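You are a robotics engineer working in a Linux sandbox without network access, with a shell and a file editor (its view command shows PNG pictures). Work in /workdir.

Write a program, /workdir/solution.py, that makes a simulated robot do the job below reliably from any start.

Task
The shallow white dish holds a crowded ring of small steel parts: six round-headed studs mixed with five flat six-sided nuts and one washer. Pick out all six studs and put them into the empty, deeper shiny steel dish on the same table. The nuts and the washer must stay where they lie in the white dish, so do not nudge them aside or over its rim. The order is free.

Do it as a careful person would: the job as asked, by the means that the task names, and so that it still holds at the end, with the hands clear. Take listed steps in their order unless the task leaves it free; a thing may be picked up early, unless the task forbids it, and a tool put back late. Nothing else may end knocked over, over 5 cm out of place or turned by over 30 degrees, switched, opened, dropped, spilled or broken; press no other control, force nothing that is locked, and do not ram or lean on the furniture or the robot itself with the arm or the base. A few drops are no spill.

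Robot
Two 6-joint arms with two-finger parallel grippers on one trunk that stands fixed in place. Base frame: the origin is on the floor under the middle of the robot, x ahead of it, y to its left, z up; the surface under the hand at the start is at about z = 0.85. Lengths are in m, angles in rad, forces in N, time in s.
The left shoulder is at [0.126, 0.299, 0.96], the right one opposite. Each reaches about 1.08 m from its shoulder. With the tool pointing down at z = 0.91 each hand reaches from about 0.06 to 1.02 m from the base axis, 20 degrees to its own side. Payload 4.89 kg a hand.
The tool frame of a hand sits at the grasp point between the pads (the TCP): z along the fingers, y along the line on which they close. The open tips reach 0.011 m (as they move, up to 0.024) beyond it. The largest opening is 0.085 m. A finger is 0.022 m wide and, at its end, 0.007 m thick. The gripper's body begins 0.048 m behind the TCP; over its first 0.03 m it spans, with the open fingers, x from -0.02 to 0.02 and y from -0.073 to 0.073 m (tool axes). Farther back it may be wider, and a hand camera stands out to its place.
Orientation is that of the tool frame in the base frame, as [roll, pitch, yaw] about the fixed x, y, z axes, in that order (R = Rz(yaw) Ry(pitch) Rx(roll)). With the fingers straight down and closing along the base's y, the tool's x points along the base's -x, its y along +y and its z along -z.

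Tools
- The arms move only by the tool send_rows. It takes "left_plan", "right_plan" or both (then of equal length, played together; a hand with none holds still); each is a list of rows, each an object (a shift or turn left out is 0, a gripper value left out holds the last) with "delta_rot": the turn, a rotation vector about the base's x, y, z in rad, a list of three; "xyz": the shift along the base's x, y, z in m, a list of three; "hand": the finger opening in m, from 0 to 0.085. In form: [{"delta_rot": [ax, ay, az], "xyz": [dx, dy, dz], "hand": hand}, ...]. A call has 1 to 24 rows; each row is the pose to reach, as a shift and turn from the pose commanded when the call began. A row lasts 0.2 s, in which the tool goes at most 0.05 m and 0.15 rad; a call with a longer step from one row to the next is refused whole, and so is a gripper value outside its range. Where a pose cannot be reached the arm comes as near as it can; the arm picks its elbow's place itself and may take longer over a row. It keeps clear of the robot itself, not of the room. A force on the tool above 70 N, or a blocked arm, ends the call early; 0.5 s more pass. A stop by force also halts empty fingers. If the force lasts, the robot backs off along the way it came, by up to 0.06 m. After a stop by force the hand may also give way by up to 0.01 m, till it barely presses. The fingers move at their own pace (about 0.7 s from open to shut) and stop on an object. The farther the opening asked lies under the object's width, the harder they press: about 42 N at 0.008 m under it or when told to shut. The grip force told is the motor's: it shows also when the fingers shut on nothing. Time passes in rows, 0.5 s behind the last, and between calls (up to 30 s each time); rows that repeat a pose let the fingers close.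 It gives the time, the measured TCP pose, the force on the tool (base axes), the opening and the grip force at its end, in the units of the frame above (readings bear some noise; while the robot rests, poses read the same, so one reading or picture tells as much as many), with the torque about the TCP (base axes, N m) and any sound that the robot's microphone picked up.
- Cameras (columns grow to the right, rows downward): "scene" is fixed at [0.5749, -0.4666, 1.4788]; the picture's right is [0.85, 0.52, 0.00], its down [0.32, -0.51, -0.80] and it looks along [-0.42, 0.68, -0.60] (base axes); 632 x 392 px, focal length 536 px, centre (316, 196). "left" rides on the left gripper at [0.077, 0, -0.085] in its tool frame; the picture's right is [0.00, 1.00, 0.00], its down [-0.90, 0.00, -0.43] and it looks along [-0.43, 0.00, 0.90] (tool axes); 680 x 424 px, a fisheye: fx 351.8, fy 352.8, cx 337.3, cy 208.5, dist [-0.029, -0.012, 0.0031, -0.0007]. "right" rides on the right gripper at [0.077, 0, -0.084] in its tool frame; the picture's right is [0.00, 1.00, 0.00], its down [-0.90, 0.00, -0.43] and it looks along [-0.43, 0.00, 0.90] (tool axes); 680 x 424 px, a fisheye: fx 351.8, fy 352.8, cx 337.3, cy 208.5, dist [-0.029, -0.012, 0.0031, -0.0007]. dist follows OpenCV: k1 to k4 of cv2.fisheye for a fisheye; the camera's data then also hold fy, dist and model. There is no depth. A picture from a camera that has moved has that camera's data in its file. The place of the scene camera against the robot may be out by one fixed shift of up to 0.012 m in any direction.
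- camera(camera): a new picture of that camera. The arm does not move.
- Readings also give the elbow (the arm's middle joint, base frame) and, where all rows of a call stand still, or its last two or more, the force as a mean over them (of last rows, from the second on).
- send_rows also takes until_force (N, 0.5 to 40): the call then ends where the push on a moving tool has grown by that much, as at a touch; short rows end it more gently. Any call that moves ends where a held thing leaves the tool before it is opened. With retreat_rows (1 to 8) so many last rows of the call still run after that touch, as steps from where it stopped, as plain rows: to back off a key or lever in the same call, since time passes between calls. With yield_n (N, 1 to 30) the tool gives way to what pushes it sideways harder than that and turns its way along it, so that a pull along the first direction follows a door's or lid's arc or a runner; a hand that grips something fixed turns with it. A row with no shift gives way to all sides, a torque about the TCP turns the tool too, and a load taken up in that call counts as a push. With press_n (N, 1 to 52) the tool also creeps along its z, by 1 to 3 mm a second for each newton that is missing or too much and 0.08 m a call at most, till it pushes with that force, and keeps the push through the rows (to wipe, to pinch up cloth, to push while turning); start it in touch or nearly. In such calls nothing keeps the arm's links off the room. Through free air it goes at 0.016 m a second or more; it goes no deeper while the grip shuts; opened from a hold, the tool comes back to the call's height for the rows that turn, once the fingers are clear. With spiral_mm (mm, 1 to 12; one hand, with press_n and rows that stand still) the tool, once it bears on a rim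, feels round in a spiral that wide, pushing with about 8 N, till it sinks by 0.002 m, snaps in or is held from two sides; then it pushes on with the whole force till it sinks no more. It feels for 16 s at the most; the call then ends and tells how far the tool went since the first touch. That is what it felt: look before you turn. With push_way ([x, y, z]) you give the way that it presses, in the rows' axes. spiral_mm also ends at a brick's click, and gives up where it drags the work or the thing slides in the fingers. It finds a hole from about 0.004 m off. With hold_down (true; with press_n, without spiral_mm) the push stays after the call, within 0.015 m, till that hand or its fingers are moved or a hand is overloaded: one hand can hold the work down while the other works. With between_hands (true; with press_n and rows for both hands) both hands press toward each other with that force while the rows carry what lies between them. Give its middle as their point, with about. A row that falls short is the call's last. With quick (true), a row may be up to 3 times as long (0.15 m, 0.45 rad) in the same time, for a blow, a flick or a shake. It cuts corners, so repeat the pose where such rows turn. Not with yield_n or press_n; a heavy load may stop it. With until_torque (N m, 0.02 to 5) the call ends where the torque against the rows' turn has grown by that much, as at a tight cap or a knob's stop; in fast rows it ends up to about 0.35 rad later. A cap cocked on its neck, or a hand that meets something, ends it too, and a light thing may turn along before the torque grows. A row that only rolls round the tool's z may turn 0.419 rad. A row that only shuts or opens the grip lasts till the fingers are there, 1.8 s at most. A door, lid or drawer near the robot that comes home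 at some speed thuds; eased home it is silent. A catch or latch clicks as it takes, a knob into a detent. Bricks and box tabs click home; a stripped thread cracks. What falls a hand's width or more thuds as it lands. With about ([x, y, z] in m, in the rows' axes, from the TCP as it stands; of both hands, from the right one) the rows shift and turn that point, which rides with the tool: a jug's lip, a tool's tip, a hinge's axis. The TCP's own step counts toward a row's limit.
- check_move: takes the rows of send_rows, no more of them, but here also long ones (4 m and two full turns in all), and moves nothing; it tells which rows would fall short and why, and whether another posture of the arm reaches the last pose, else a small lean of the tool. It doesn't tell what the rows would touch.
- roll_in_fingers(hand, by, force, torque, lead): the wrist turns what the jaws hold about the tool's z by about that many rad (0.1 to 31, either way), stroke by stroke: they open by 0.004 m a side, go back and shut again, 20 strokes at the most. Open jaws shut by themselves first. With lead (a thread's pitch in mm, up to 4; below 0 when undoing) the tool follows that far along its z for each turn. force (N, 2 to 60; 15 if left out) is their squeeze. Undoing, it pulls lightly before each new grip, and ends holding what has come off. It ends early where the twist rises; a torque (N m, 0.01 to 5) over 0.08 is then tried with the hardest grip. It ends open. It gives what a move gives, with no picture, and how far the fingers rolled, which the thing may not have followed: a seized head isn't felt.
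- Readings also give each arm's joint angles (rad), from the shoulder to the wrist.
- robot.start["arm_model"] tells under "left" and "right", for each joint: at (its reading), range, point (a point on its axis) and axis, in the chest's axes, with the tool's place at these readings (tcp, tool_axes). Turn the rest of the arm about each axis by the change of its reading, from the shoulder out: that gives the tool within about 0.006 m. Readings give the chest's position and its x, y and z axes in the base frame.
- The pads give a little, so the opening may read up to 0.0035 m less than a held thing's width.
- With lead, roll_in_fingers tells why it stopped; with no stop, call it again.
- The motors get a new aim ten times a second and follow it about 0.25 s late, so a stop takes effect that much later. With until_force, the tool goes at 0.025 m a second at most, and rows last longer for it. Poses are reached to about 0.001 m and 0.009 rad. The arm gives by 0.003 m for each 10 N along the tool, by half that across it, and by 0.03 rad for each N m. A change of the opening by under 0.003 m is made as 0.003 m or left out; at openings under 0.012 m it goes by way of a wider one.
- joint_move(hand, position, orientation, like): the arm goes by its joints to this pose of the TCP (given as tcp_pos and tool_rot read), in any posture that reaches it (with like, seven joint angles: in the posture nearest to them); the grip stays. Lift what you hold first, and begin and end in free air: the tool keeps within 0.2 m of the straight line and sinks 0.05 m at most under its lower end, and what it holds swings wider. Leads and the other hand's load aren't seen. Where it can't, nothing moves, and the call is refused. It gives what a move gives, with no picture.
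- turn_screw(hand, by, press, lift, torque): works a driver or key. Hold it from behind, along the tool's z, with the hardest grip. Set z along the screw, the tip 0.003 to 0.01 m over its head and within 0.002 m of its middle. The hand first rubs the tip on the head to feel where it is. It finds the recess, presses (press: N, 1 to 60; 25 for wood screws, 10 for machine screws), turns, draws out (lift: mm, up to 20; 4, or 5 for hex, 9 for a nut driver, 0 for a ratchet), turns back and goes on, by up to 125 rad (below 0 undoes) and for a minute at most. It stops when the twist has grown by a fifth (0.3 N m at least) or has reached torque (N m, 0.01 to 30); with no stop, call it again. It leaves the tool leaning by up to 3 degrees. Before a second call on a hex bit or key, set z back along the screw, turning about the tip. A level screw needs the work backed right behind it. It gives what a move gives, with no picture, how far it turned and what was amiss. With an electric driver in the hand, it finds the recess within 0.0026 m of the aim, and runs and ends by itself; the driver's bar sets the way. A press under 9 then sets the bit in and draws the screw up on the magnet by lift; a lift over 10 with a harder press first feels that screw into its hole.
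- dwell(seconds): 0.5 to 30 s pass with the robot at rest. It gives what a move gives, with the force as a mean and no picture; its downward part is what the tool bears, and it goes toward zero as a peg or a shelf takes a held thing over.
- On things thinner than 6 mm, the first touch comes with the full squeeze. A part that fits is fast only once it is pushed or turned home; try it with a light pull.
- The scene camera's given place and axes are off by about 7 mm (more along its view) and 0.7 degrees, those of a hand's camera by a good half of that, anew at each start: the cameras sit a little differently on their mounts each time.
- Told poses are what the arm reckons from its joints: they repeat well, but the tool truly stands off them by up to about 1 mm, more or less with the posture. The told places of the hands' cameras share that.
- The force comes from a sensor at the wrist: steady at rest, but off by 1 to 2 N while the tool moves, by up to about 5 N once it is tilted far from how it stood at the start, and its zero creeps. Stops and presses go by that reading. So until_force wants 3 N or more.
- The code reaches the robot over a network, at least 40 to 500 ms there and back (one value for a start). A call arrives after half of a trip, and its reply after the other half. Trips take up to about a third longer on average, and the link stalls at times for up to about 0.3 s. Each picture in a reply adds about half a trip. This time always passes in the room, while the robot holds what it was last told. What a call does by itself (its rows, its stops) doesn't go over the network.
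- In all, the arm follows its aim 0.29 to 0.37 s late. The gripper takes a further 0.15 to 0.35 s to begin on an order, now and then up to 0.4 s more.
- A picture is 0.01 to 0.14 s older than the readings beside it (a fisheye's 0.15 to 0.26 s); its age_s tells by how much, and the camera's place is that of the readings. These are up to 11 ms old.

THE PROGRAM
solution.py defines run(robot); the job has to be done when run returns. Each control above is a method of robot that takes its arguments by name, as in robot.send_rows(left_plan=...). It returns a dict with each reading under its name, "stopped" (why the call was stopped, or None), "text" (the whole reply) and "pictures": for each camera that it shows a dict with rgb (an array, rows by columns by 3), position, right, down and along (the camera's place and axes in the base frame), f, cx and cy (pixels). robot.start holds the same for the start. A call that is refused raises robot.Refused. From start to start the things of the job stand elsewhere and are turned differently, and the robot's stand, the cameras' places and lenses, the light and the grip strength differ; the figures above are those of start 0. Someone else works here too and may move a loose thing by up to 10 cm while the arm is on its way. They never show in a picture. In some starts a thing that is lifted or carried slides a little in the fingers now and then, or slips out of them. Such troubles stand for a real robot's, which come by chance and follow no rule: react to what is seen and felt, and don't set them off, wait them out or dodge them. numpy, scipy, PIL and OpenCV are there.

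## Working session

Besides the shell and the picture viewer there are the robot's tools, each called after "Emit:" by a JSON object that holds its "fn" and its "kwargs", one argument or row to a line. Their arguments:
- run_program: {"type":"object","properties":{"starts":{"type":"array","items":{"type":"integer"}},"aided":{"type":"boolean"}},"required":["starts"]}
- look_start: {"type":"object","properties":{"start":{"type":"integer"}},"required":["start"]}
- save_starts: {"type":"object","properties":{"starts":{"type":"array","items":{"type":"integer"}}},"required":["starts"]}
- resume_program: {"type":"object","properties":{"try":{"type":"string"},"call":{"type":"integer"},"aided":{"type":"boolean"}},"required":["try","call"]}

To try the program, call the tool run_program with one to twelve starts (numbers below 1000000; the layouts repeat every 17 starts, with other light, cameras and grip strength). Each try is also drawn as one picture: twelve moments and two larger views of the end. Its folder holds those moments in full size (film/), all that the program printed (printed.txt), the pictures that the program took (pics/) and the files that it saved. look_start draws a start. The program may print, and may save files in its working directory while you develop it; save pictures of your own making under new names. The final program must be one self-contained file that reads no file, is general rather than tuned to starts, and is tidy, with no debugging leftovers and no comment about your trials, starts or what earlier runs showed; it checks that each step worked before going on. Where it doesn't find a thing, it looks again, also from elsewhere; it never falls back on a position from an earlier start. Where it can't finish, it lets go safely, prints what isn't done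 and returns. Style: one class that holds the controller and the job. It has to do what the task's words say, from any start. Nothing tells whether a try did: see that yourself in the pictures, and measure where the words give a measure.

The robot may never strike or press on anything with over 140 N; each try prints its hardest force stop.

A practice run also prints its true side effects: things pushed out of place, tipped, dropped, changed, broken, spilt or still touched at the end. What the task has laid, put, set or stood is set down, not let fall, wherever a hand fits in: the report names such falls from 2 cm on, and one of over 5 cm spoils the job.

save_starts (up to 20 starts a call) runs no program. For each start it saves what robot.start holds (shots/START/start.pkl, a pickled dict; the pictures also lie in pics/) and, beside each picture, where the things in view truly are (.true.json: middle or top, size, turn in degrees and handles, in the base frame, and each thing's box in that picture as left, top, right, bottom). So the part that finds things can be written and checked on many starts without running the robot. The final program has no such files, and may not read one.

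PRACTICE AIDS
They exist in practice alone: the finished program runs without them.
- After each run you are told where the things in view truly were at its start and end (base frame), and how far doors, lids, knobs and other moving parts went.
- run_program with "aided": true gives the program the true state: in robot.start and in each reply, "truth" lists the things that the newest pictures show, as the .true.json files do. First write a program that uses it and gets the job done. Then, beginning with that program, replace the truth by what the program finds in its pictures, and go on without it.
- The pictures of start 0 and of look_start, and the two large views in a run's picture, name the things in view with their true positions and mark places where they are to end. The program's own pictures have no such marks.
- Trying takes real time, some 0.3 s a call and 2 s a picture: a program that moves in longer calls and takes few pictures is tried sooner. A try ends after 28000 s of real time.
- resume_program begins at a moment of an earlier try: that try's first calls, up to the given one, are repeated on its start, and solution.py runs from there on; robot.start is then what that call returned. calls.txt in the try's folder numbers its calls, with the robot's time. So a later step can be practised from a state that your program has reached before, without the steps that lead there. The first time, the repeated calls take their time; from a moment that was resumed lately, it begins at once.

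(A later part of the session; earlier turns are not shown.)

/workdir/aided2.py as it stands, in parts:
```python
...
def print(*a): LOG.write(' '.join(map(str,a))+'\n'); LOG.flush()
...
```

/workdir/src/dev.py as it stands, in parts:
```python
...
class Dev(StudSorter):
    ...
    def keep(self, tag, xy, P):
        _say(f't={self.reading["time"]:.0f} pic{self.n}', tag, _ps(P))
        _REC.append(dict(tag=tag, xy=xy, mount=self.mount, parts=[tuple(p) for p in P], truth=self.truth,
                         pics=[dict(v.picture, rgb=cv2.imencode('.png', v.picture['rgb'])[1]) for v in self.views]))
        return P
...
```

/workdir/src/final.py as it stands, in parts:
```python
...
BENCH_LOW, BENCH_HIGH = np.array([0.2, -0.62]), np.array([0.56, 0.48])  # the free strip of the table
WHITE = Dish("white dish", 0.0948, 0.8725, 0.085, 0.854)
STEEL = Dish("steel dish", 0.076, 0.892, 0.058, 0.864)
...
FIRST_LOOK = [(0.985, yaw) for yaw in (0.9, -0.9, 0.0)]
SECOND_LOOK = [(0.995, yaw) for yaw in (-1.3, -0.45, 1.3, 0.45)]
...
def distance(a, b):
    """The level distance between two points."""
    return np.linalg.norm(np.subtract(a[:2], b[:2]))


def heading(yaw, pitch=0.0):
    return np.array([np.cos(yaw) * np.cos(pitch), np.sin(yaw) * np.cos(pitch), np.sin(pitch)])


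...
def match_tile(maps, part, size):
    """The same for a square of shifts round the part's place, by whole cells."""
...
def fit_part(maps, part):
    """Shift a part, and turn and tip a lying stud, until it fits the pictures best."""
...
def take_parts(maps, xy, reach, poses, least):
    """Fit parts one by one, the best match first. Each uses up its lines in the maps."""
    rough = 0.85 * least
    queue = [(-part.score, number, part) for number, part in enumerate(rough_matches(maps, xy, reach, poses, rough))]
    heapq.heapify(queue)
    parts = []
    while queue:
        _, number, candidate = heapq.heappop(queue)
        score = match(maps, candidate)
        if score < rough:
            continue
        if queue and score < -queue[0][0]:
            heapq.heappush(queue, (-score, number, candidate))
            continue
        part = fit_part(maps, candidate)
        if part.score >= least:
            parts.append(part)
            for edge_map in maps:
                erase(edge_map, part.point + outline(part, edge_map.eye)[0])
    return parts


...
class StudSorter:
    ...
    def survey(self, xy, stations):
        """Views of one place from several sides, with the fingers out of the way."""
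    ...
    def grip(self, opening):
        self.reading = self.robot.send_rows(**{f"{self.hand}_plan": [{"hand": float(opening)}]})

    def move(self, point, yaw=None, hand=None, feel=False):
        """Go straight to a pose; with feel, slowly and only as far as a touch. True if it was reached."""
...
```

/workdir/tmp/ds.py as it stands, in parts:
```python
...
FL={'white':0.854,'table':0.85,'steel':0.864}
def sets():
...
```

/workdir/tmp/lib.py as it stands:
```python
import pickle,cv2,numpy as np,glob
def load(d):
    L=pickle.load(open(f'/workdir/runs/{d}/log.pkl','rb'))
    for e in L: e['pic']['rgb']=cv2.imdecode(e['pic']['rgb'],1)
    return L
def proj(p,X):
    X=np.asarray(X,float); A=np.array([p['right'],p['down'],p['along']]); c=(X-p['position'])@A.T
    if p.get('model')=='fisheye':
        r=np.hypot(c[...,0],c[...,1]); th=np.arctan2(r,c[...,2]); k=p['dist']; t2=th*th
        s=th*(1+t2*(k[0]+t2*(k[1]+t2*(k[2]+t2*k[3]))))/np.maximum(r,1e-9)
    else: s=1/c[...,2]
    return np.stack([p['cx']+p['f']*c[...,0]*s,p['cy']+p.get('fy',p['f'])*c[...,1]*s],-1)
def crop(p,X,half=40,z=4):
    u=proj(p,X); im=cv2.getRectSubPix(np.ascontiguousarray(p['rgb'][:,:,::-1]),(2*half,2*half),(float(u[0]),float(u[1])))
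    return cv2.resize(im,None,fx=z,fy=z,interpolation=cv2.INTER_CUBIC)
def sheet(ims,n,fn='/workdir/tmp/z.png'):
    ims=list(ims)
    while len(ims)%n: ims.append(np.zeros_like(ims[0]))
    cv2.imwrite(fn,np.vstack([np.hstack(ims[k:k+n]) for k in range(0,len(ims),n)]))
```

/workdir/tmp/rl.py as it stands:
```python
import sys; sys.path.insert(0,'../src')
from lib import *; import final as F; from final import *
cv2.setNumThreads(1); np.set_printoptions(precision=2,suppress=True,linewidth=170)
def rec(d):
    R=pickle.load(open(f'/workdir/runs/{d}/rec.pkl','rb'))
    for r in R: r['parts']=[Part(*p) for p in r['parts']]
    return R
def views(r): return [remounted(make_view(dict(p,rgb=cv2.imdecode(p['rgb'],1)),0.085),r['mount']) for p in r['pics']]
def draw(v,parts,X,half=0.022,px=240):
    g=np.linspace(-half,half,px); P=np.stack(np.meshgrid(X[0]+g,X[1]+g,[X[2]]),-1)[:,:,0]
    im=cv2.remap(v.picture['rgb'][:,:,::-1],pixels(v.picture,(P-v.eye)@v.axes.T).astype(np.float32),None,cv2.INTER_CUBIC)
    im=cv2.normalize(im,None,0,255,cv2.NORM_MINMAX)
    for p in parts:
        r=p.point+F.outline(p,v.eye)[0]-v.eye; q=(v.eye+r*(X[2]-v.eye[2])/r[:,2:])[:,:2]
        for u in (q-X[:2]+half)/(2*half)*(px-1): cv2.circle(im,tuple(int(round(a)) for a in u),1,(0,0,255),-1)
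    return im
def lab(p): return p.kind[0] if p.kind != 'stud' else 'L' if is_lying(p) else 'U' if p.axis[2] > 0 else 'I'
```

```bash
cd /workdir
f(){ grep -v '   rim' runs/$1/dev.txt | sed -E 's/ ?[nw][01]\.[0-9]+\([-0-9,]+\)//g; s/stopped in row/row/; s/\((left|right) hand\).*//' | cut -c1-170; }; f 007_start5 | grep -v '^release\|steel\| true $' | head -120
```

```text
mount [ -1.1   1.6  15.3   6.9 -13.5  -3.7] [0.38   0.2646] 0.2
t=31 pic7 white U0.74(329,294) U0.69(330,235) U0.61(380,323) U0.56(430,235) U0.55(431,293) U0.52(380,206) I0.44(337,284)
pick U0.69(330,235) merit 6.1 yaw -60 w 13.5 open 25.5 tip 4.7 off 0.0
   check U0.84(329,234) shift 1.0
  -> True 0.0132
   !move left [ 0.481  -0.07    0.8882] at [0.4811, -0.0702, 0.8929] [0.0, 0.3, 1.2] 0.0132 row 23 
t=94 pic15 white U0.68(431,235) U0.67(431,293) U0.67(329,294) U0.55(380,206) L0.47(381,323) I0.41(337,285) I0.24(387,314)
pick U0.68(431,235) merit 6.0 yaw 60 w 13.5 open 25.5 tip 4.7 off 0.0
   check U0.71(432,237) shift 1.9
  -> True 0.0132
DROP lift [0.4308 0.2348 0.9041]
t=167 pic26 white U0.65(329,293) U0.57(430,293) U0.55(431,234) L0.48(381,323) U0.44(380,206) I0.40(337,285) I0.24(386,313) L0.23(326,328)
pick U0.57(430,293) merit 6.1 yaw -60 w 13.5 open 25.5 tip 4.7 off 0.0
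   check U0.86(429,293) shift 1.2
  -> True 0.0132
   !move left [ 0.466  -0.049   0.8882] at [0.4658, -0.0489, 0.8932] [-0.1, 0.7, 1.4] 0.0132 row 22 
t=254 pic38 white U0.71(431,235) U0.69(329,294) L0.52(381,323) U0.51(380,206) I0.43(337,284) I0.24(386,313)
pick U0.71(431,235) merit 5.9 yaw 60 w 13.5 open 25.5 tip 4.7 off 0.0
   check U1.02(433,236) shift 1.5
  -> True 0.0136
DROP way [ 0.4437 -0.0321  0.9318]
t=332 pic49 white U0.69(329,294) L0.62(381,324) U0.60(380,206) I0.38(337,285) I0.26(386,313)
pick U0.69(329,294) merit 6.0 yaw 60 w 13.5 open 25.5 tip 4.7 off 0.0
   check U0.81(331,294) shift 1.7
  -> True 0.0132
   !move left [ 0.454  -0.097   0.8882] at [0.4538, -0.0971, 0.892] [-0.2, 0.8, 0.5] 0.0132 row 23 
t=412 pic61 white U0.52(380,206) L0.50(381,324) I0.25(386,313)
pick U0.52(380,206) merit 6.1 yaw 0 w 13.5 open 25.5 tip 4.7 off 0.0
   check U1.01(381,206) shift 0.8
  -> True 0.0136
DROP early [0.3904 0.1633 0.9318]
     true s0(390,163,860)
     true s0(390,163,860)
t=485 pic72 white L0.46(381,324) I0.23(386,313)
     true s0(390,163,860)
pick I0.23(386,313) merit 2.5 yaw -75 w 13.5 open 25.5 tip 10.5 off 8.0
   check I0.11(385,314) shift 1.6
  -> False 0.026
t=516 pic76 white L0.68(381,323) I0.25(386,313) L0.24(325,327)
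     true s0(390,163,860)
pick L0.68(381,323) merit 0.4 yaw -55 w 12.7 open 20.7 tip 4.7 off 7.6
   check L0.16(380,323) shift 1.0
  -> False 0.0211
t=546 pic80 white L0.56(381,324)
     true s0(390,163,860)
pick L0.56(381,324) merit 4.6 yaw 60 w 14.0 open 26.0 tip 10.5 off 2.0
   check L0.80(382,325) shift 1.4
  -> True 0.0136
   !move left [ 0.431 -0.067  0.894] at [0.4311, -0.0675, 0.8979] [0.4, 0.6, 1.1] 0.0136 row 23 
     true s0(390,163,860)
     true s0(390,163,860)
t=626 pic92 white
     true s0(390,163,860)
t=653 pic96 white
     true s0(390,163,860)
     true s0(390,163,860)
     true s0(390,163,860)
t=715 pic106 table L0.32(377,-106) L0.31(368,-64) L0.30(370,-40) L0.28(405,-2)
     true s0(390,163,860)
pick L0.32(377,-106) merit -2.1 yaw 25 w 21.1 open 33.1 tip 3.2 off 10.6
   check L0.03(377,-106) shift 0.1
  -> False 0.0328
t=740 pic110 white
     true s0(390,163,860)
t=768 pic114 white
     true s0(390,163,860)
     true s0(390,163,860)
     true s0(390,163,860)
t=828 pic124 table L0.31(370,-82) L0.30(368,-63) L0.30(389,-14) L0.27(411,2) L0.27(384,-118)
     true s0(390,163,860)
pick L0.31(370,-82) merit -3.0 yaw 10 w 21.1 open 33.1 tip 3.2 off 10.6
   check L0.03(370,-81) shift 0.7
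  -> False 0.0332
t=854 pic128 white
     true s0(390,163,860)
t=882 pic132 white
     true s0(390,163,860)
     true s0(390,163,860)
     true s0(390,163,860)
t=941 pic142 table L0.32(370,-85) L0.31(388,-15) L0.30(367,-76) L0.28(401,-135) L0.27(386,-120)
     true s0(390,163,860)
pick L0.32(370,-85) merit -2.9 yaw 15 w 21.0 open 33.0 tip 3.2 off 10.7
   check L0.06(369,-84) shift 1.6
  -> False 0.0328
t=976 pic146 white I0.23(326,258)
     true s0(390,163,860)
pick I0.23(326,258) merit 6.4 yaw -85 w 13.5 open 25.5 tip 10.5 off 0.0
   check I0.07(330,262) shift 5.7
  -> False 0.0252
t=1005 pic150 white I0.24(326,259)
     true s0(390,163,860)
pick I0.24(326,259) merit 6.4 yaw -30 w 13.5 open 25.5 tip 10.5 off 0.0
   check I0.30(324,260) shift 2.3
  -> False 0.026
t=1044 pic154 white
     true s0(390,163,860)
t=1072 pic158 white
     true s0(390,163,860)
     true s0(390,163,860)
     true s0(390,163,860)
t=1134 pic168 table L0.32(368,-47) L0.30(378,-105) L0.29(395,-8) L0.29(368,-84) L0.28(382,-27)
     true s0(390,163,860)
pick L0.32(368,-47) merit 1.0 yaw -5 w 20.8 open 32.8 tip 3.2 off 10.7
   check L0.06(368,-47) shift 0.8
  -> False 0.0328
t=1158 pic172 white
     true s0(390,163,860)
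t=1187 pic176 white
     true s0(390,163,860)
     true s0(390,163,860)
     true s0(390,163,860)
t=1248 pic186 table L0.32(370,-49) L0.31(388,-15) L0.31(367,-72) L0.27(404,-137) L0.27(383,-116)
     true s0(390,163,860)
pick L0.32(370,-49) merit -0.8 yaw -15 w 21.2 open 33.2 tip 3.2 off 10.4
   check L0.03(370,-50) shift 0.1
  -> False 0.0328
t=1284 pic190 white
     true s0(390,163,860)
t=1311 pic194 white
     true s0(390,163,860)
```

```bash
cd /workdir && cat > tmp/brief.sh <<'E'
#!/bin/bash
# picks, drops and the truth of odd studs, one line each
grep -v '   rim' runs/$1/dev.txt | sed -E 's/ ?[nw][01]\.[0-9]+\([-0-9,]+\)//g; s/stopped in row/row/; s/\((left|right) hand\).*//' | awk '
/ true /{ if ($0!=last && NF>1) print; last=$0; next}
/^pick/{printf "%s %s m%s y%s w%s o%s tip%s off%s", where,$2,$4,$6,$8,$10,$12,$14; next}
/check/{printf " chk %s %s", substr($2,2,4),$4; next}
/!move/{ if ($0 !~ /row 2[23] *$/) {printf " !(%s)", substr($0,15,110)}; next}
/  -> /{printf " %s %s\n",$2,$3; next}
/^t=/{where=$3; next}
/DROP/{print; next}'
E
chmod +x tmp/brief.sh; for s in 12 13 14 15 16; do echo "== $s"; tmp/brief.sh 007_start$s | head -${N:-30}; done
```

```text
== 12
white U0.95(273,179) m6.1 y60 w13.5 o25.5 tip4.7 off0.0 chk 0.86 0.9 True 0.0137
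white U1.00(273,121) m6.1 y-60 w13.5 o25.5 tip4.7 off0.0 chk 0.79 0.4 True 0.0137
DROP lift [0.2734 0.1204 0.9273]
white U0.96(273,121) m6.0 y-60 w13.5 o25.5 tip4.7 off0.0 chk 0.82 0.1 True 0.0133
 !([ 0.396  -0.031   0.8882] at [0.3964, -0.0315, 0.8922] [0.2, -0.3, 1.0] 0.0133 row 24 )white U0.88(324,209) m6.1 y0 w13.5 o25.5 tip4.7 off0.0 chk 0.88 0.7 True 0.0137
DROP way [0.3424 0.1132 0.9323]
white U0.76(324,92) m5.9 y45 w13.5 o25.5 tip4.7 off0.0 chk 0.82 0.6 True 0.0137
white U0.69(374,121) m6.0 y55 w13.5 o25.5 tip4.7 off0.0 chk 0.69 0.2 True 0.0133
DROP early [0.3746 0.0678 0.9318]
     true s79(366,55,856)
white U0.71(374,180) m6.1 y-60 w13.5 o25.5 tip4.7 off0.0 chk 0.58 0.8 True 0.0137
 !([ 0.369  -0.043   0.8882] at [0.3691, -0.0436, 0.8923] [0.0, 0.0, 0.6] 0.0133 row 24 )white U0.54(342,114) m4.4 y-90 w13.5 o25.5 tip10.5 off0.0 chk 0.67 0.3 True 0.0133
DROP way [ 0.3705 -0.0294  0.9376]
table L0.33(314,52) m1.0 y80 w20.9 o32.9 tip3.2 off10.8 chk 0.24 0.5 False 0.0327
table L0.29(331,52) m0.9 y-90 w21.0 o33.0 tip3.2 off10.7 chk 0.24 0.5 False 0.0327
table L0.33(309,53) m0.8 y80 w20.9 o32.9 tip3.2 off10.7 chk 0.26 2.5 False 0.0327
table L0.32(306,54) m0.6 y80 w20.8 o32.8 tip3.2 off10.7 chk 0.25 1.5 False 0.0327
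table L0.33(302,55) m-0.7 y70 w21.2 o33.2 tip3.2 off10.6 chk 0.26 3.1 False 0.0327
table L0.32(307,53) m-1.0 y70 w21.1 o33.1 tip3.2 off10.5 chk 0.24 1.9 False 0.0327
table L0.28(331,51) m0.9 y-90 w21.0 o33.0 tip3.2 off10.7 chk 0.27 0.2 False 0.0327
table L0.32(303,55) m0.1 y80 w21.0 o33.0 tip3.2 off10.7 chk 0.19 0.7 False 0.0327
table L0.43(372,52) m1.5 y-50 w14.4 o26.4 tip3.2 off0.3 chk 0.27 1.3 True 0.0144
 !([ 0.348  -0.065   0.8867] at [0.3482, -0.0669, 0.8906] [-0.3, -0.3, 1.4] 0.0144 row 24 )     true s79(343,-73,870)
== 13
white U0.92(329,270) m6.1 y60 w13.5 o25.5 tip4.7 off0.0 chk 0.81 1.1 False 0.026
white U0.99(329,211) m6.1 y-60 w13.5 o25.5 tip4.7 off0.0 chk 0.68 0.0 True 0.0137
white U0.78(363,231) m6.4 y-90 w13.5 o25.5 tip4.7 off0.0 chk 1.06 0.4 True 0.0132
DROP lift [0.3639 0.2302 0.9108]
white U0.96(363,230) m6.4 y-90 w13.5 o25.5 tip4.7 off0.0 chk 0.79 0.5 True 0.0137
white U0.74(429,211) m6.0 y60 w13.5 o25.5 tip4.7 off0.0 chk 0.73 0.8 True 0.0137
DROP way [ 0.3256 -0.1231  0.9322]
     true s79(319,-121,856)
white U0.83(379,299) m6.1 y0 w13.5 o25.5 tip4.7 off0.0 chk 0.85 1.1 True 0.0137
white U0.76(379,182) m6.1 y0 w13.5 o25.5 tip4.7 off0.0 chk 0.76 1.0 True 0.0137
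DROP early [0.3689 0.133  0.9316]
     true s0(370,133,860) s79(319,-121,856)
white U0.68(430,269) m6.1 y-60 w13.5 o25.5 tip4.7 off0.0 chk 0.78 1.1 True 0.0137
 !([ 0.276  -0.228   0.8882] at [0.2763, -0.2286, 0.8925] [-0.2, 0.3, 1.0] 0.0132 row 24 )table L0.28(237,-281) m-1.3 y40 w21.2 o33.2 tip3.2 off10.4 chk 0.10 1.1 False 0.034
table L0.27(238,-281) m-2.3 y40 w21.2 o33.2 tip3.2 off10.5 chk 0.12 1.0 False 0.0329
table L0.29(219,-215) m-2.9 y-10 w21.2 o33.2 tip3.2 off10.7 chk 0.14 1.4 False 0.0331
table L0.28(238,-281) m-2.6 y40 w21.3 o33.3 tip3.2 off10.5 chk 0.08 0.6 False 0.0329
table L0.29(363,-182) m1.0 y35 w21.0 o33.0 tip3.2 off9.2 chk 0.31 0.9 False 0.0329
table L0.36(312,-121) m3.8 y-90 w20.6 o32.6 tip3.2 off7.0 chk 0.44 0.6 True 0.0196
DROP way [ 0.3052 -0.1803  0.9306]
     true s0(370,133,860) s180(342,-219,874)
table L0.28(225,-171) m-0.0 y-10 w21.1 o24.1 tip3.2 off10.4 chk 0.12 8.1 False 0.0244
table L0.30(225,-169) m0.5 y-10 w21.2 o33.2 tip4.7 off10.4 chk 0.04 0.5 False 0.0329
table L0.30(382,-201) m1.1 y30 w21.2 o33.2 tip3.2 off9.0 chk 0.22 1.5 False 0.0331
table L0.28(225,-170) m0.5 y-10 w21.1 o33.1 tip4.7 off10.4 chk 0.05 1.4 False 0.0329
table L0.30(385,-222) m1.3 y5 w21.0 o26.0 tip3.2 off7.2 chk 0.39 0.5 False 0.026
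table L0.30(224,-175) m-0.7 y-10 w21.1 o24.1 tip4.7 off10.5 chk 0.03 0.8 False 0.024
 !([0.3891 0.2402 0.985 ] at [0.3905, 0.2374, 0.9851] [0.6, 0.0, 0.3] 0.0852 0.0852 right_grasp_force: 0.1 right_)table L0.30(386,-215) m3.4 y5 w20.8 o32.8 tip3.2 off7.2 chk 0.29 1.3 False 0.0329
table L0.29(386,-206) m3.5 y10 w21.0 o33.0 tip3.2 off7.1 chk 0.28 1.0 False 0.0329
table L0.29(382,-191) m0.9 y30 w21.2 o33.2 tip3.2 off9.1 chk 0.24 1.5 False 0.0329
== 14
white U1.09(379,129) m6.1 y60 w13.5 o25.5 tip4.7 off0.0 chk 0.89 1.1 True 0.0135
white U0.92(378,70) m6.1 y-60 w13.5 o25.5 tip4.7 off0.0 chk 0.91 0.1 True 0.0132
DROP lift [0.3779 0.0701 0.9153]
white U0.89(378,69) m6.0 y-60 w13.5 o25.5 tip4.7 off0.0 chk 0.61 0.6 True 0.0135
white U0.93(429,158) m6.1 y0 w13.5 o25.5 tip4.7 off0.0 chk 0.77 0.7 True 0.0135
DROP way [0.3861 0.0204 0.9322]
     true s79(374,27,878)
white U0.68(479,70) m6.1 y60 w13.5 o25.5 tip4.7 off0.0 chk 0.76 1.1 True 0.0135
white U0.73(429,41) m6.1 y0 w13.5 o25.5 tip4.7 off0.0 chk 0.88 0.4 True 0.0135
DROP early [ 0.4041 -0.0045  0.9318]
     true s79(406,-26,856) s79(374,27,878)
white U0.65(479,128) m6.1 y-60 w13.5 o25.5 tip4.7 off0.0 chk 0.82 1.2 True 0.0135
table L0.29(263,-103) m0.9 y-10 w21.0 o33.0 tip3.2 off10.7 chk 0.02 0.8 False 0.0328
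table L0.29(265,-100) m0.9 y-20 w21.0 o33.0 tip3.2 off10.6 chk 0.01 2.5 False 0.0328
table L0.31(262,-116) m-2.9 y5 w20.9 o32.9 tip3.2 off10.8 chk 0.05 0.5 False 0.0333
table L0.28(292,-188) m-0.6 y50 w21.3 o33.3 tip3.2 off10.5 chk 0.08 0.6 False 0.0333
table L0.30(265,-110) m-2.5 y-10 w21.1 o33.1 tip3.2 off10.6 chk 0.01 0.9 False 0.0333
table L0.31(265,-98) m0.3 y-10 w21.0 o33.0 tip3.2 off10.7 chk 0.00 1.1 !([ 0.2557 -0.1031  0.8767] at [0.2565, -0.103, 0.9148] [0.0, 0.3, 1.5] 0.0328 row 9 ) False 0.0328
table L0.33(421,-113) m1.1 y5 w20.8 o32.8 tip3.2 off10.0 chk 0.24 1.6 False 0.0333
table L0.29(266,-97) m0.9 y-20 w21.0 o33.0 tip3.2 off10.7 chk 0.02 2.2 False 0.0328
table L0.32(265,-111) m-2.9 y-10 w21.1 o33.1 tip3.2 off10.7 chk 0.07 0.8 False 0.0328
table L0.31(265,-107) m0.4 y-15 w21.1 o33.1 tip3.2 off10.5 chk 0.05 0.6 False 0.0328
table L0.30(269,-98) m-2.3 y-30 w20.9 o25.9 tip3.2 off10.7 chk 0.04 1.3 !([ 0.2657 -0.0876  0.8767] at [0.2656, -0.0887, 0.9159] [0.7, 1.2, 1.8] 0.026 row 9 ) False 0.026
table L0.29(270,-93) m0.7 y-25 w21.0 o33.0 tip3.2 off10.6 chk 0.02 1.5 False 0.0333
table L0.31(274,-90) m-2.9 y-25 w21.0 o33.0 tip3.2 off10.5 chk 0.03 0.7 False 0.0328
table L0.29(269,-94) m-0.4 y-15 w21.0 o33.0 tip3.2 off10.7 chk 0.01 0.5 False 0.0328
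table L0.32(418,-89) m1.1 y20 w20.9 o32.9 tip3.2 off9.9 chk 0.32 1.0 False 0.0328
table L0.32(416,-159) m0.4 y-25 w21.2 o33.2 tip3.2 off10.6 chk 0.17 2.2 False 0.0335
table L0.29(226,-194) m6.2 y85 w14.0 o26.0 tip3.2 off6.0 chk 0.22 0.7 False 0.026
table L0.32(267,-107) m-2.3 y0 w21.1 o24.1 tip3.2 off10.6 chk -0.0 0.5 !([ 0.2585 -0.1141  0.8767] at [0.2589, -0.1148, 0.9159] [0.6, 1.3, 1.5] 0.024 row 9 ) False 0.024
== 15
white U1.00(378,-18) m6.1 y-60 w13.5 o25.5 tip4.7 off0.0 chk 0.61 0.1 True 0.0137
white U1.03(379,40) m6.1 y60 w13.5 o25.5 tip4.7 off0.0 chk 0.95 0.7 True 0.0137
DROP lift [0.3781 0.0396 0.9302]
white U0.82(429,69) m6.1 y0 w13.5 o25.5 tip4.7 off0.0 chk 0.99 0.6 True 0.0137
white U1.01(377,40) m6.0 y60 w13.5 o25.5 tip4.7 off0.0 chk 0.81 1.2 True 0.0137
DROP way [ 0.4159 -0.0745  0.9324]
     true s79(427,-65,860)
white U0.68(429,-48) m6.0 y0 w13.5 o25.5 tip4.7 off0.0 chk 0.72 1.1 False 0.0261
white U0.65(479,-19) m6.0 y60 w13.5 o25.5 tip4.7 off0.0 chk 0.66 0.8 True 0.0137
white U0.66(480,40) m6.1 y-60 w13.5 o25.5 tip4.7 off0.0 chk 0.86 0.4 True 0.0137
DROP early [0.4801 0.0198 0.9326]
white U0.63(429,-48) m5.9 y10 w13.5 o25.5 tip4.7 off0.0 chk 0.77 0.6 False 0.0254
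white U0.37(481,20) m4.4 y-90 w13.5 o25.5 tip10.5 off0.0 chk 0.12 0.4 False 0.0257
white U0.71(429,-48) m6.0 y-10 w13.5 o25.5 tip4.7 off0.0 chk 0.70 0.7 False 0.0257
white U0.46(480,20) m4.4 y-80 w13.5 o25.5 tip10.5 off0.0 chk 0.35 0.9 True 0.014
white U0.52(429,-48) m5.9 y45 w13.5 o25.5 tip4.7 off0.0 chk 0.85 1.2 False 0.0261
     true s79(426,-64,860)
white U0.71(429,-48) m5.9 y20 w13.5 o25.5 tip4.7 off0.0 chk 0.82 0.7 False 0.0257
table L0.29(274,-255) m6.3 y-85 w14.0 o26.0 tip3.2 off6.0 chk 0.27 1.5 False 0.0261
table L0.27(517,-31) m-0.7 y-25 w21.0 o33.0 tip3.2 off10.6 chk 0.28 0.0 False 0.0328
 !( [ 0.4862 -0.1724  0.985 ] at [0.4858, -0.1754, 0.9852] [0.1, 0.0, 0.0] 0.0846 0846 right_grasp_force: 0.0 rig)table L0.32(462,-80) m-2.0 y-70 w21.0 o33.0 tip3.2 off10.6 chk 0.25 1.5 False 0.0331
table L0.31(470,-75) m-2.7 y-65 w20.9 o32.9 tip3.2 off10.7 chk 0.26 1.1 False 0.0331
 !( [ 0.4862 -0.3924  0.985 ] at [0.4865, -0.3955, 0.9847] [0.6, -0.1, -0.4] 0.085  0.085 right_grasp_force: 0.1 )table L0.31(455,-81) m-2.9 y-75 w21.0 o33.0 tip3.2 off10.7 chk 0.25 3.9 False 0.0335
table L0.27(275,-337) m6.2 y85 w14.0 o26.0 tip3.2 off6.0 chk 0.18 0.4 False 0.0257
table L0.28(480,-71) m-0.6 y-60 w20.9 o32.9 tip3.2 off10.6 chk 0.27 0.1 False 0.0328
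 !( [ 0.49  -0.266  0.985] at [0.4899, -0.269, 0.9847] [-0.3, 0.0, 0.2] 0.085 g: 0.085 right_grasp_force: 0.0 rig)table L0.27(274,-159) m6.3 y-90 w14.0 o26.0 tip3.2 off6.0 chk 0.10 1.5 False 0.0257
table L0.27(405,-248) m-2.5 y-15 w21.2 o33.2 tip3.2 off10.7 chk 0.04 0.4 False 0.0335
table L0.31(471,-75) m-2.6 y-65 w20.9 o32.9 tip3.2 off10.6 chk 0.26 2.2 False 0.0328
 !( [0.4317 0.001  0.995 ] at [0.432, -0.0019, 0.9956] [1.1, 0.7, -0.4] 0.085 ing: 0.085 right_grasp_force: 0.0 r)table L0.27(274,-329) m6.3 y-90 w14.0 o26.0 tip3.2 off6.0 chk 0.17 0.8 False 0.0261
table L0.28(517,-31) m-1.0 y-25 w21.0 o33.0 tip3.2 off10.6 chk 0.28 0.1 False 0.0328
== 16
white U0.99(381,-9) m6.1 y60 w13.5 o25.5 tip4.7 off0.0 chk 0.92 0.2 True 0.0135
white U0.86(380,-67) m6.1 y-60 w13.5 o25.5 tip4.7 off0.0 chk 0.42 2.0 True 0.0135
DROP lift [ 0.3805 -0.0674  0.9299]
white U0.83(430,-97) m6.0 y0 w13.5 o25.5 tip4.7 off0.0 chk 0.62 1.2 True 0.0135
white U0.93(380,-67) m6.1 y-60 w13.5 o25.5 tip4.7 off0.0 chk 0.75 1.4 True 0.0132
DROP way [ 0.4392 -0.4087  0.9323]
     true s79(441,-400,856)
white U0.89(432,20) m6.1 y0 w13.5 o25.5 tip4.7 off0.0 chk 0.75 0.9 True 0.0135
white U0.68(482,-10) m6.1 y-60 w13.5 o25.5 tip4.7 off0.0 chk 0.84 0.9 True 0.0132
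DROP early [ 0.4794 -0.0534  0.932 ]
white U0.61(481,-68) m2.2 y-60 w13.5 o18.5 tip4.7 off7.0 chk 0.72 0.2 True 0.0135
white U0.53(480,-53) m4.4 y-90 w13.5 o25.5 tip10.5 off0.0 chk 0.46 0.4 True 0.0132
DROP way [ 0.4668 -0.2798  0.9376]
     true s79(467,-280,856) s79(441,-400,856)
table L0.30(515,15) m1.0 y30 w20.9 o32.9 tip3.2 off10.8 chk 0.31 1.5 False 0.0327
table L0.31(525,-68) m0.9 y-20 w20.8 o32.8 tip3.2 off10.7 chk 0.26 0.4 False 0.0332
table L0.30(467,-132) m1.1 y-70 w20.9 o32.9 tip3.2 off10.7 chk 0.35 2.2 False 0.0327
table L0.30(516,14) m0.7 y40 w21.3 o33.3 tip3.2 off10.5 chk 0.28 1.1 False 0.0327
table L0.29(525,-67) m-0.2 y-10 w21.2 o33.2 tip3.2 off10.5 chk 0.27 1.6 False 0.0327
table L0.30(470,-130) m0.8 y-60 w21.2 o33.2 tip3.2 off10.6 chk 0.28 1.0 False 0.0327
table L0.30(526,-63) m0.5 y-15 w20.8 o32.8 tip3.2 off10.8 chk 0.25 0.9 False 0.0327
table L0.30(516,14) m1.0 y30 w20.9 o32.9 tip3.2 off10.8 chk 0.30 1.6 False 0.0327
table L0.31(526,-63) m0.3 y-20 w21.1 o33.1 tip3.2 off10.6 chk 0.26 0.4 False 0.0327
table L0.30(525,-69) m0.6 y-20 w20.8 o32.8 tip3.2 off10.7 chk 0.26 0.0 False 0.0327
table L0.30(515,18) m0.4 y20 w21.2 o33.2 tip3.2 off10.5 chk 0.27 0.2 False 0.0327
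table L0.30(517,12) m0.6 y20 w21.2 o33.2 tip3.2 off10.6 chk 0.25 0.1 False 0.0327
table L0.30(515,18) m0.7 y40 w21.2 o33.2 tip3.2 off9.7 chk 0.29 1.0 False 0.0327
table L0.30(468,-131) m1.0 y-70 w21.0 o33.0 tip3.2 off10.7 chk 0.32 2.2 False 0.0327
table L0.30(523,-77) m1.0 y-30 w20.8 o32.8 tip3.2 off10.7 chk 0.26 1.2 False 0.0332
table L0.35(406,54) m-2.9 y-75 w21.1 o33.1 tip3.2 off10.6 chk 0.27 1.9 False 0.0332
```

```bash
cd /workdir && grep -h 'steel [ULI]\|steel $' runs/007_start13/dev.txt | cut -c1-150 | tail -8; grep -h 'steel [ULI]' runs/007_start5/dev.txt | cut -c1-150 | tail -3;  grep mount runs/007*/dev.txt; grep ' white ' runs/007_start15/dev.txt | grep -v rim | sed -E 's/ ?[nw][01]\.[0-9]+\([-0-9,]+\)//g' | sed -n 5,14p; cd tmp;  export OMP_NUM_THREADS=1 OPENBLAS_NUM_THREADS=1; cat > t.py <<'E'
from rl import *
ims=[]
def add(d,tag,k,X,half=0.03):
    r=[r for r in rec(d) if r['tag']==tag][k]
    for v in views(r)[:3]: ims.append(draw(v,[p for p in r['parts'] if distance(p.point,X)<half],np.array(X),half,300))
add('007_start5','white',1,[0.381,0.323,0.871],0.02)
add('007_start15','white',5,[0.428,-0.055,0.865])
add('007_start13','steel',-2,[0.294,-0.227,0.88],0.07)
add('007_start14','white',-2,[0.374,0.027,0.878])
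add('007_start5','white',-2,[0.39,0.163,0.866])
add('007_start14','white',-2,[0.406,-0.026,0.856])
sheet(ims,6)
E
python t.py
```

```text
t=3447 pic495 steel U0.68(303,-205) U0.63(274,-229) U0.57(329,-228) U0.46(301,-256) I0.24(341,-220)
t=3465 pic499 steel U0.58(329,-228) U0.57(301,-256) U0.46(274,-229) U0.45(304,-204)
t=3598 pic519 steel U0.67(303,-205) U0.61(329,-229) U0.58(274,-229) U0.50(301,-256) I0.26(341,-220)
t=3616 pic523 steel U0.61(303,-204) U0.54(329,-228) U0.52(301,-256) U0.45(274,-229)
t=3753 pic543 steel U0.68(303,-205) U0.59(329,-229) U0.58(301,-256) U0.49(274,-229)
t=3770 pic547 steel U0.67(303,-204) U0.55(329,-229) U0.52(274,-229) U0.52(301,-256)
t=3888 pic564 steel U0.67(301,-256) U0.56(304,-204)
t=3905 pic568 steel U0.59(329,-229) U0.48(274,-229) U0.44(304,-205)
t=2629 pic396 steel U0.46(468,-47) U0.45(484,-69) U0.41(447,-30) U0.41(458,-96)
t=2719 pic410 steel U0.61(469,-47) U0.49(446,-31) U0.48(485,-69) U0.41(457,-96)
t=2735 pic414 steel U0.52(468,-47) U0.47(457,-96) U0.45(447,-30) U0.44(484,-69) U0.39(430,-67)
runs/007_start12/dev.txt:mount [-2.6  4.8 -5.   1.1  0.9  0.1] [0.3235 0.1504] 0.2
runs/007_start13/dev.txt:mount [-0.1 -5.9 -1.9  6.2  1.7  0.5] [0.3791 0.2402] 0.2
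runs/007_start14/dev.txt:mount [ 1.7  4.1 -2.7  2.2 -1.2  0. ] [0.4288 0.0994] 0.19
runs/007_start15/dev.txt:mount [ 1.7 -1.5 -6.8  8.4 -0.9 -0.2] [0.429  0.0107] 0.2
runs/007_start16/dev.txt:mount [-1.3  3.1 -0.5  6.7  1.7  0.4] [ 0.4311 -0.0383] 0.2
runs/007_start5/dev.txt:mount [ -1.1   1.6  15.3   6.9 -13.5  -3.7] [0.38   0.2646] 0.2
t=339 pic49 white U0.68(429,-48) U0.65(480,-19) U0.65(480,39)
t=372 pic53 white U0.65(479,-19) U0.63(480,40) U0.62(429,-48)
t=451 pic65 white U0.66(480,40) U0.58(429,-48)
t=528 pic76 white U0.63(429,-48) U0.44(480,20)
t=564 pic80 white U0.57(429,-48) U0.37(481,20)
t=597 pic84 white U0.71(429,-48) U0.43(480,20)
t=632 pic88 white U0.71(429,-48) U0.46(480,20)
t=715 pic100 white U0.52(429,-48)
t=751 pic104 white U0.71(429,-48)
t=786 pic108 white U0.73(428,-48)
```

View /workdir/tmp/z.png

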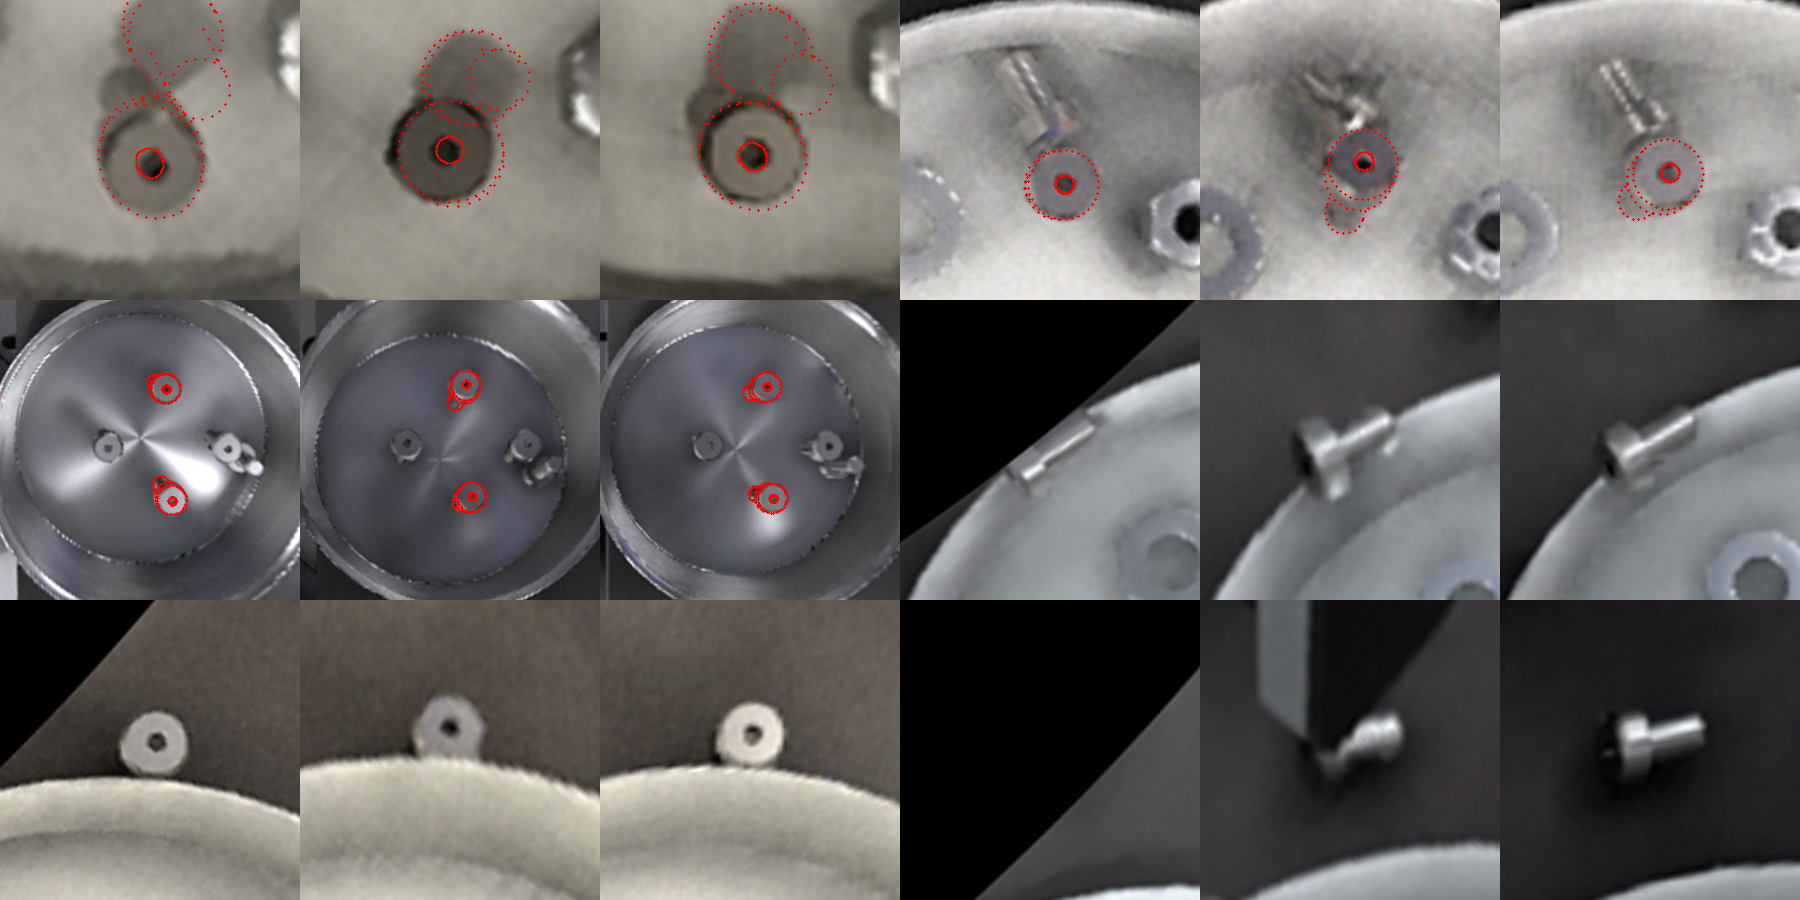

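```bash
cd /workdir && cat aided2.py | sed -n '/def job/,$p' && python - <<'E'
s=open('src/final.py').read()
old=s[s.index('        _, number, candidate = heapq.heappop(queue)'):s.index('        part = fit_part(maps, candidate)')]
new='''        _, number, candidate = heapq.heappop(queue)
        scores = match_tile(maps, candidate, 7)
        row, column = np.unravel_index(scores.argmax(), scores.shape)
        if scores.max() < rough:
            continue
        if queue and scores.max() < -queue[0][0]:
            heapq.heappush(queue, (-scores.max(), number, candidate))
            continue
        candidate = candidate._replace(point=candidate.point + maps[0].cell * np.array([column - 3, row - 3, 0]))
'''
s=s.replace(old,new)
open('src/final.py','w').write(s)
E
cd tmp; export OMP_NUM_THREADS=1 OPENBLAS_NUM_THREADS=1; cat > ds2.py <<'E'
# rebuild sets.pkl: old aided logs + a thinned choice of the recorded surveys that have truth
from ds import *
import os
def from_rec(d,per=2):
    R=rec(d); seen={}; dishes={}
    for r in R:
        if r['tag']!='table': dishes[r['tag']+' dish']=r['xy']
        if not r['truth']: continue
        T=[(t['name'].split()[-1],np.array(t['centre']),t['tilt']) for t in r['truth'] if 'size' in t and t['size'][0]<0.03 and t['name'].split()[-1] in('stud','nut','washer')]
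        odd=[t for t in T if t[0]=='stud' and (t[2]>10 or r['tag']=='table') and distance(t[1],r['xy'])<0.08]
        key=(r['tag'],len(r['pics']),tuple(np.round(r['xy']/0.05)),tuple(tuple(np.round(t[1]/0.01)) for t in odd))
        seen[key]=seen.get(key,0)+1
        if seen[key]<=(per if odd else 1): yield dict(run=d,tag=r['tag'],xy=r['xy'],mount=r['mount'],pics=r['pics'],true=T,dishes=dict(dishes))
if __name__=='__main__':
    S=list(sets())
    for d in sorted(os.listdir('../runs')):
        if os.path.exists(f'../runs/{d}/rec.pkl'): S+=list(from_rec(d))
    pickle.dump(S,open('sets.pkl','wb')); print(len(S),[sum(s['tag']==t for s in S) for t in FL])
E
python ds2.py; python - <<'E'
from rl import *
r=rec('007_start14')[-1]
print([t for t in r['truth'] if 'stud' in t['name']][:3])
E
```

```text
    def job(j):
        j.begin(); rng=np.random.default_rng(int(abs(j.dish()[1])*1e4)+int(j.r.start['pictures']['scene']['rgb'].sum()%1000))
        for k,where in enumerate(['table','table','steel','table','white','white']):
            c=j.white(); j.go([c[0],c[1],0.97],0,0.028)
            for _ in range(3):
                S=[t for t in j.studs() if np.linalg.norm(t['centre'][:2]-c)<0.07 and t['tilt']<10]
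                if not S: return
                p=np.array(S[0]['centre'][:2]); a=np.arctan2(*(p-c)[::-1])+np.pi/2; yaw=(a+np.pi/2)%np.pi-np.pi/2
                j.go([*p,0.915],yaw); j.shot('pre')
                p2=min((np.array(t['centre'][:2]) for t in j.studs()),key=lambda q:np.linalg.norm(q-p))
                if np.linalg.norm(p2-p)<0.003: break
            j.go([*p,0.884],yaw,until_force=4); j.grip(0.0)
            j.go([*p,0.94],yaw)
            d=j.dish()
            if where=='white': a=rng.uniform(0,6.3); q=c+rz(a,[rng.uniform(0.02,0.075),0]); z=0.903
            elif where=='steel': q=d+rng.uniform(-0.015,0.015,2); z=0.91
            else:
                for _ in range(999):
                    q=np.array([rng.uniform(min(c[0],d[0])-0.02,max(c[0],d[0])+0.08),rng.uniform(d[1]-0.05,c[1]+0.15)])
                    if np.linalg.norm(q-c)>0.135 and np.linalg.norm(q-d)>0.12 and q[1]<0.4: break
                z=0.893
            yaw=rng.uniform(-1,1); tilt=0.35 if where!='steel' else 0.25
            j.go([*q,0.95],yaw,tilt=tilt); j.go([*q,z],yaw,tilt=tilt,until_force=3); j.grip(0.03); j.go([*q,0.97],0)
            j.st=j.r.dwell(seconds=4)
            j.survey(c if where=='white' else d if where=='steel' else q+rng.uniform(-0.02,0.02,2),where)
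            t=min(j.studs(),key=lambda t:np.linalg.norm(t['centre'][:2]-q)); print('  dropped',where,q,t['centre'],t['tilt'])
            j.go([*t['centre'][:2],0.925],rng.uniform(-1.3,1.3),0.028); j.shot('near'); j.go([*t['centre'][:2],0.97])
def run(robot):
    j=J(robot)
    try: j.job()
    finally: pickle.dump(j.log,open('log.pkl','wb'))
160 [45, 81, 34]
[{'name': 'steel stud', 'centre': [0.406, -0.026, 0.856], 'size': [0.014, 0.013, 0.02], 'yaw': -117.0, 'tilt': 79, 'foot_top_z': [0.844, 0.867]}, {'name': 'stud dish', 'centre': [0.344, -0.125, 0.871], 'size': [0.15, 0.146, 0.042], 'yaw': 96.0, 'tilt': 0, 'foot_top_z': [0.85, 0.892]}, {'name': 'steel stud', 'centre': [0.354, -0.153, 0.874], 'size': [0.014, 0.013, 0.02], 'yaw': -151.0, 'tilt': 0, 'foot_top_z': [0.864, 0.883]}]
```

```bash
cd /workdir && cat > src/scatter.py <<'E'


class Scatter(Dev):
    """Tips the studs over at random places (needs the truth), to gather pictures and hard cases."""
    WHERE = ['white'] * 4 + ['table'] * 2
    def tilted(self, point, yaw, tilt, feel=False):
        global pointing_down
        old = pointing_down
        pointing_down = lambda y: Rotation.from_euler('z', y) * Rotation.from_euler('y', tilt) * old(0)
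        try: return self.move(point, yaw, feel=feel)
        finally: pointing_down = old
    def studs(self): return [t for t in self.reading['truth'] if 'size' in t and t['name'].endswith(' stud')]
    def scatter(self):
        rng = np.random.default_rng(int(self.robot.start['pictures']['scene']['rgb'].sum()))
        c, d = self.places[WHITE], self.places[STEEL]
        done = []
        for where in self.WHERE:
            self.grip(0.026)
            for _ in range(3):
                S = [np.array(t['centre'][:2]) for t in self.studs() if t['tilt'] < 10 and distance(t['centre'], c) < 0.068]
                if not S: return
                p = S[0]; a = np.arctan2(*(p - c)[::-1]) + np.pi / 2; yaw = (a + np.pi / 2) % np.pi - np.pi / 2
                self.move([*p, 0.93], 0.0); self.move([*p, 0.915], yaw)
                if min(distance(t['centre'], p) for t in self.studs()) < 0.002: break
            self.move([*p, 0.889], feel=True); self.grip(0.0); self.move([*p, 0.945])
            for _ in range(999):
                if where == 'white':
                    q = c + heading(rng.uniform(0, 6.3))[:2] * np.sqrt(rng.uniform(0, 0.072 ** 2)); z = 0.9
                    if min([distance(t['centre'], q) for t in self.reading['truth'] if 'size' in t and t['size'][0] < 0.03]) > 0.02: break
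                else:
                    q = c + (d - c) * rng.uniform(0, 1) + rng.uniform(-0.09, 0.09, 2); z = 0.896
                    if distance(q, c) > 0.125 and distance(q, d) > 0.12 and 0.3 < q[0] < 0.5: break
            yaw = rng.uniform(-1.2, 1.2); tilt = rng.choice([-0.5, 0.5]); q = q + heading(yaw)[:2] * 0.027 * np.sin(tilt)
            self.move([*q, 0.945], 0.0); self.tilted([*q, 0.945], yaw, tilt); self.tilted([*q, z], yaw, tilt, True)
            self.grip(0.024); self.move([*q, 0.96]); self.move([*q, 0.96], 0.0)
        self.reading = self.robot.dwell(seconds=4)
    def raw(self, tag, xy, stations):
        self.survey(xy, stations); self.keep(tag, xy, [])
    def move_studs(self):
        self.scatter()
        _REC.append(dict(tag='steel', xy=self.places[STEEL], truth=None, parts=[]))
        self.raw('white', self.places[WHITE], FIRST_LOOK); self.raw('white', self.places[WHITE], SECOND_LOOK)
        for t in self.studs():
            if t['centre'][2] < 0.862 and distance(t['centre'], self.places[WHITE]) > 0.09:
                self.raw('table', np.clip(np.array(t['centre'][:2]) + np.random.uniform(-0.04, 0.04, 2), BENCH_LOW + 0.08, BENCH_HIGH - 0.08), FIRST_LOOK)
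        print([t['tilt'] for t in self.studs()])
def run(robot):
    try: Scatter(robot).run()
    finally: pickle.dump(_REC, open('rec.pkl', 'wb'))
E
cat src/final.py src/dev.py src/scatter.py > solution.py && python -c "import solution" && rm -f dev.txt
```

```text
(no output)
```

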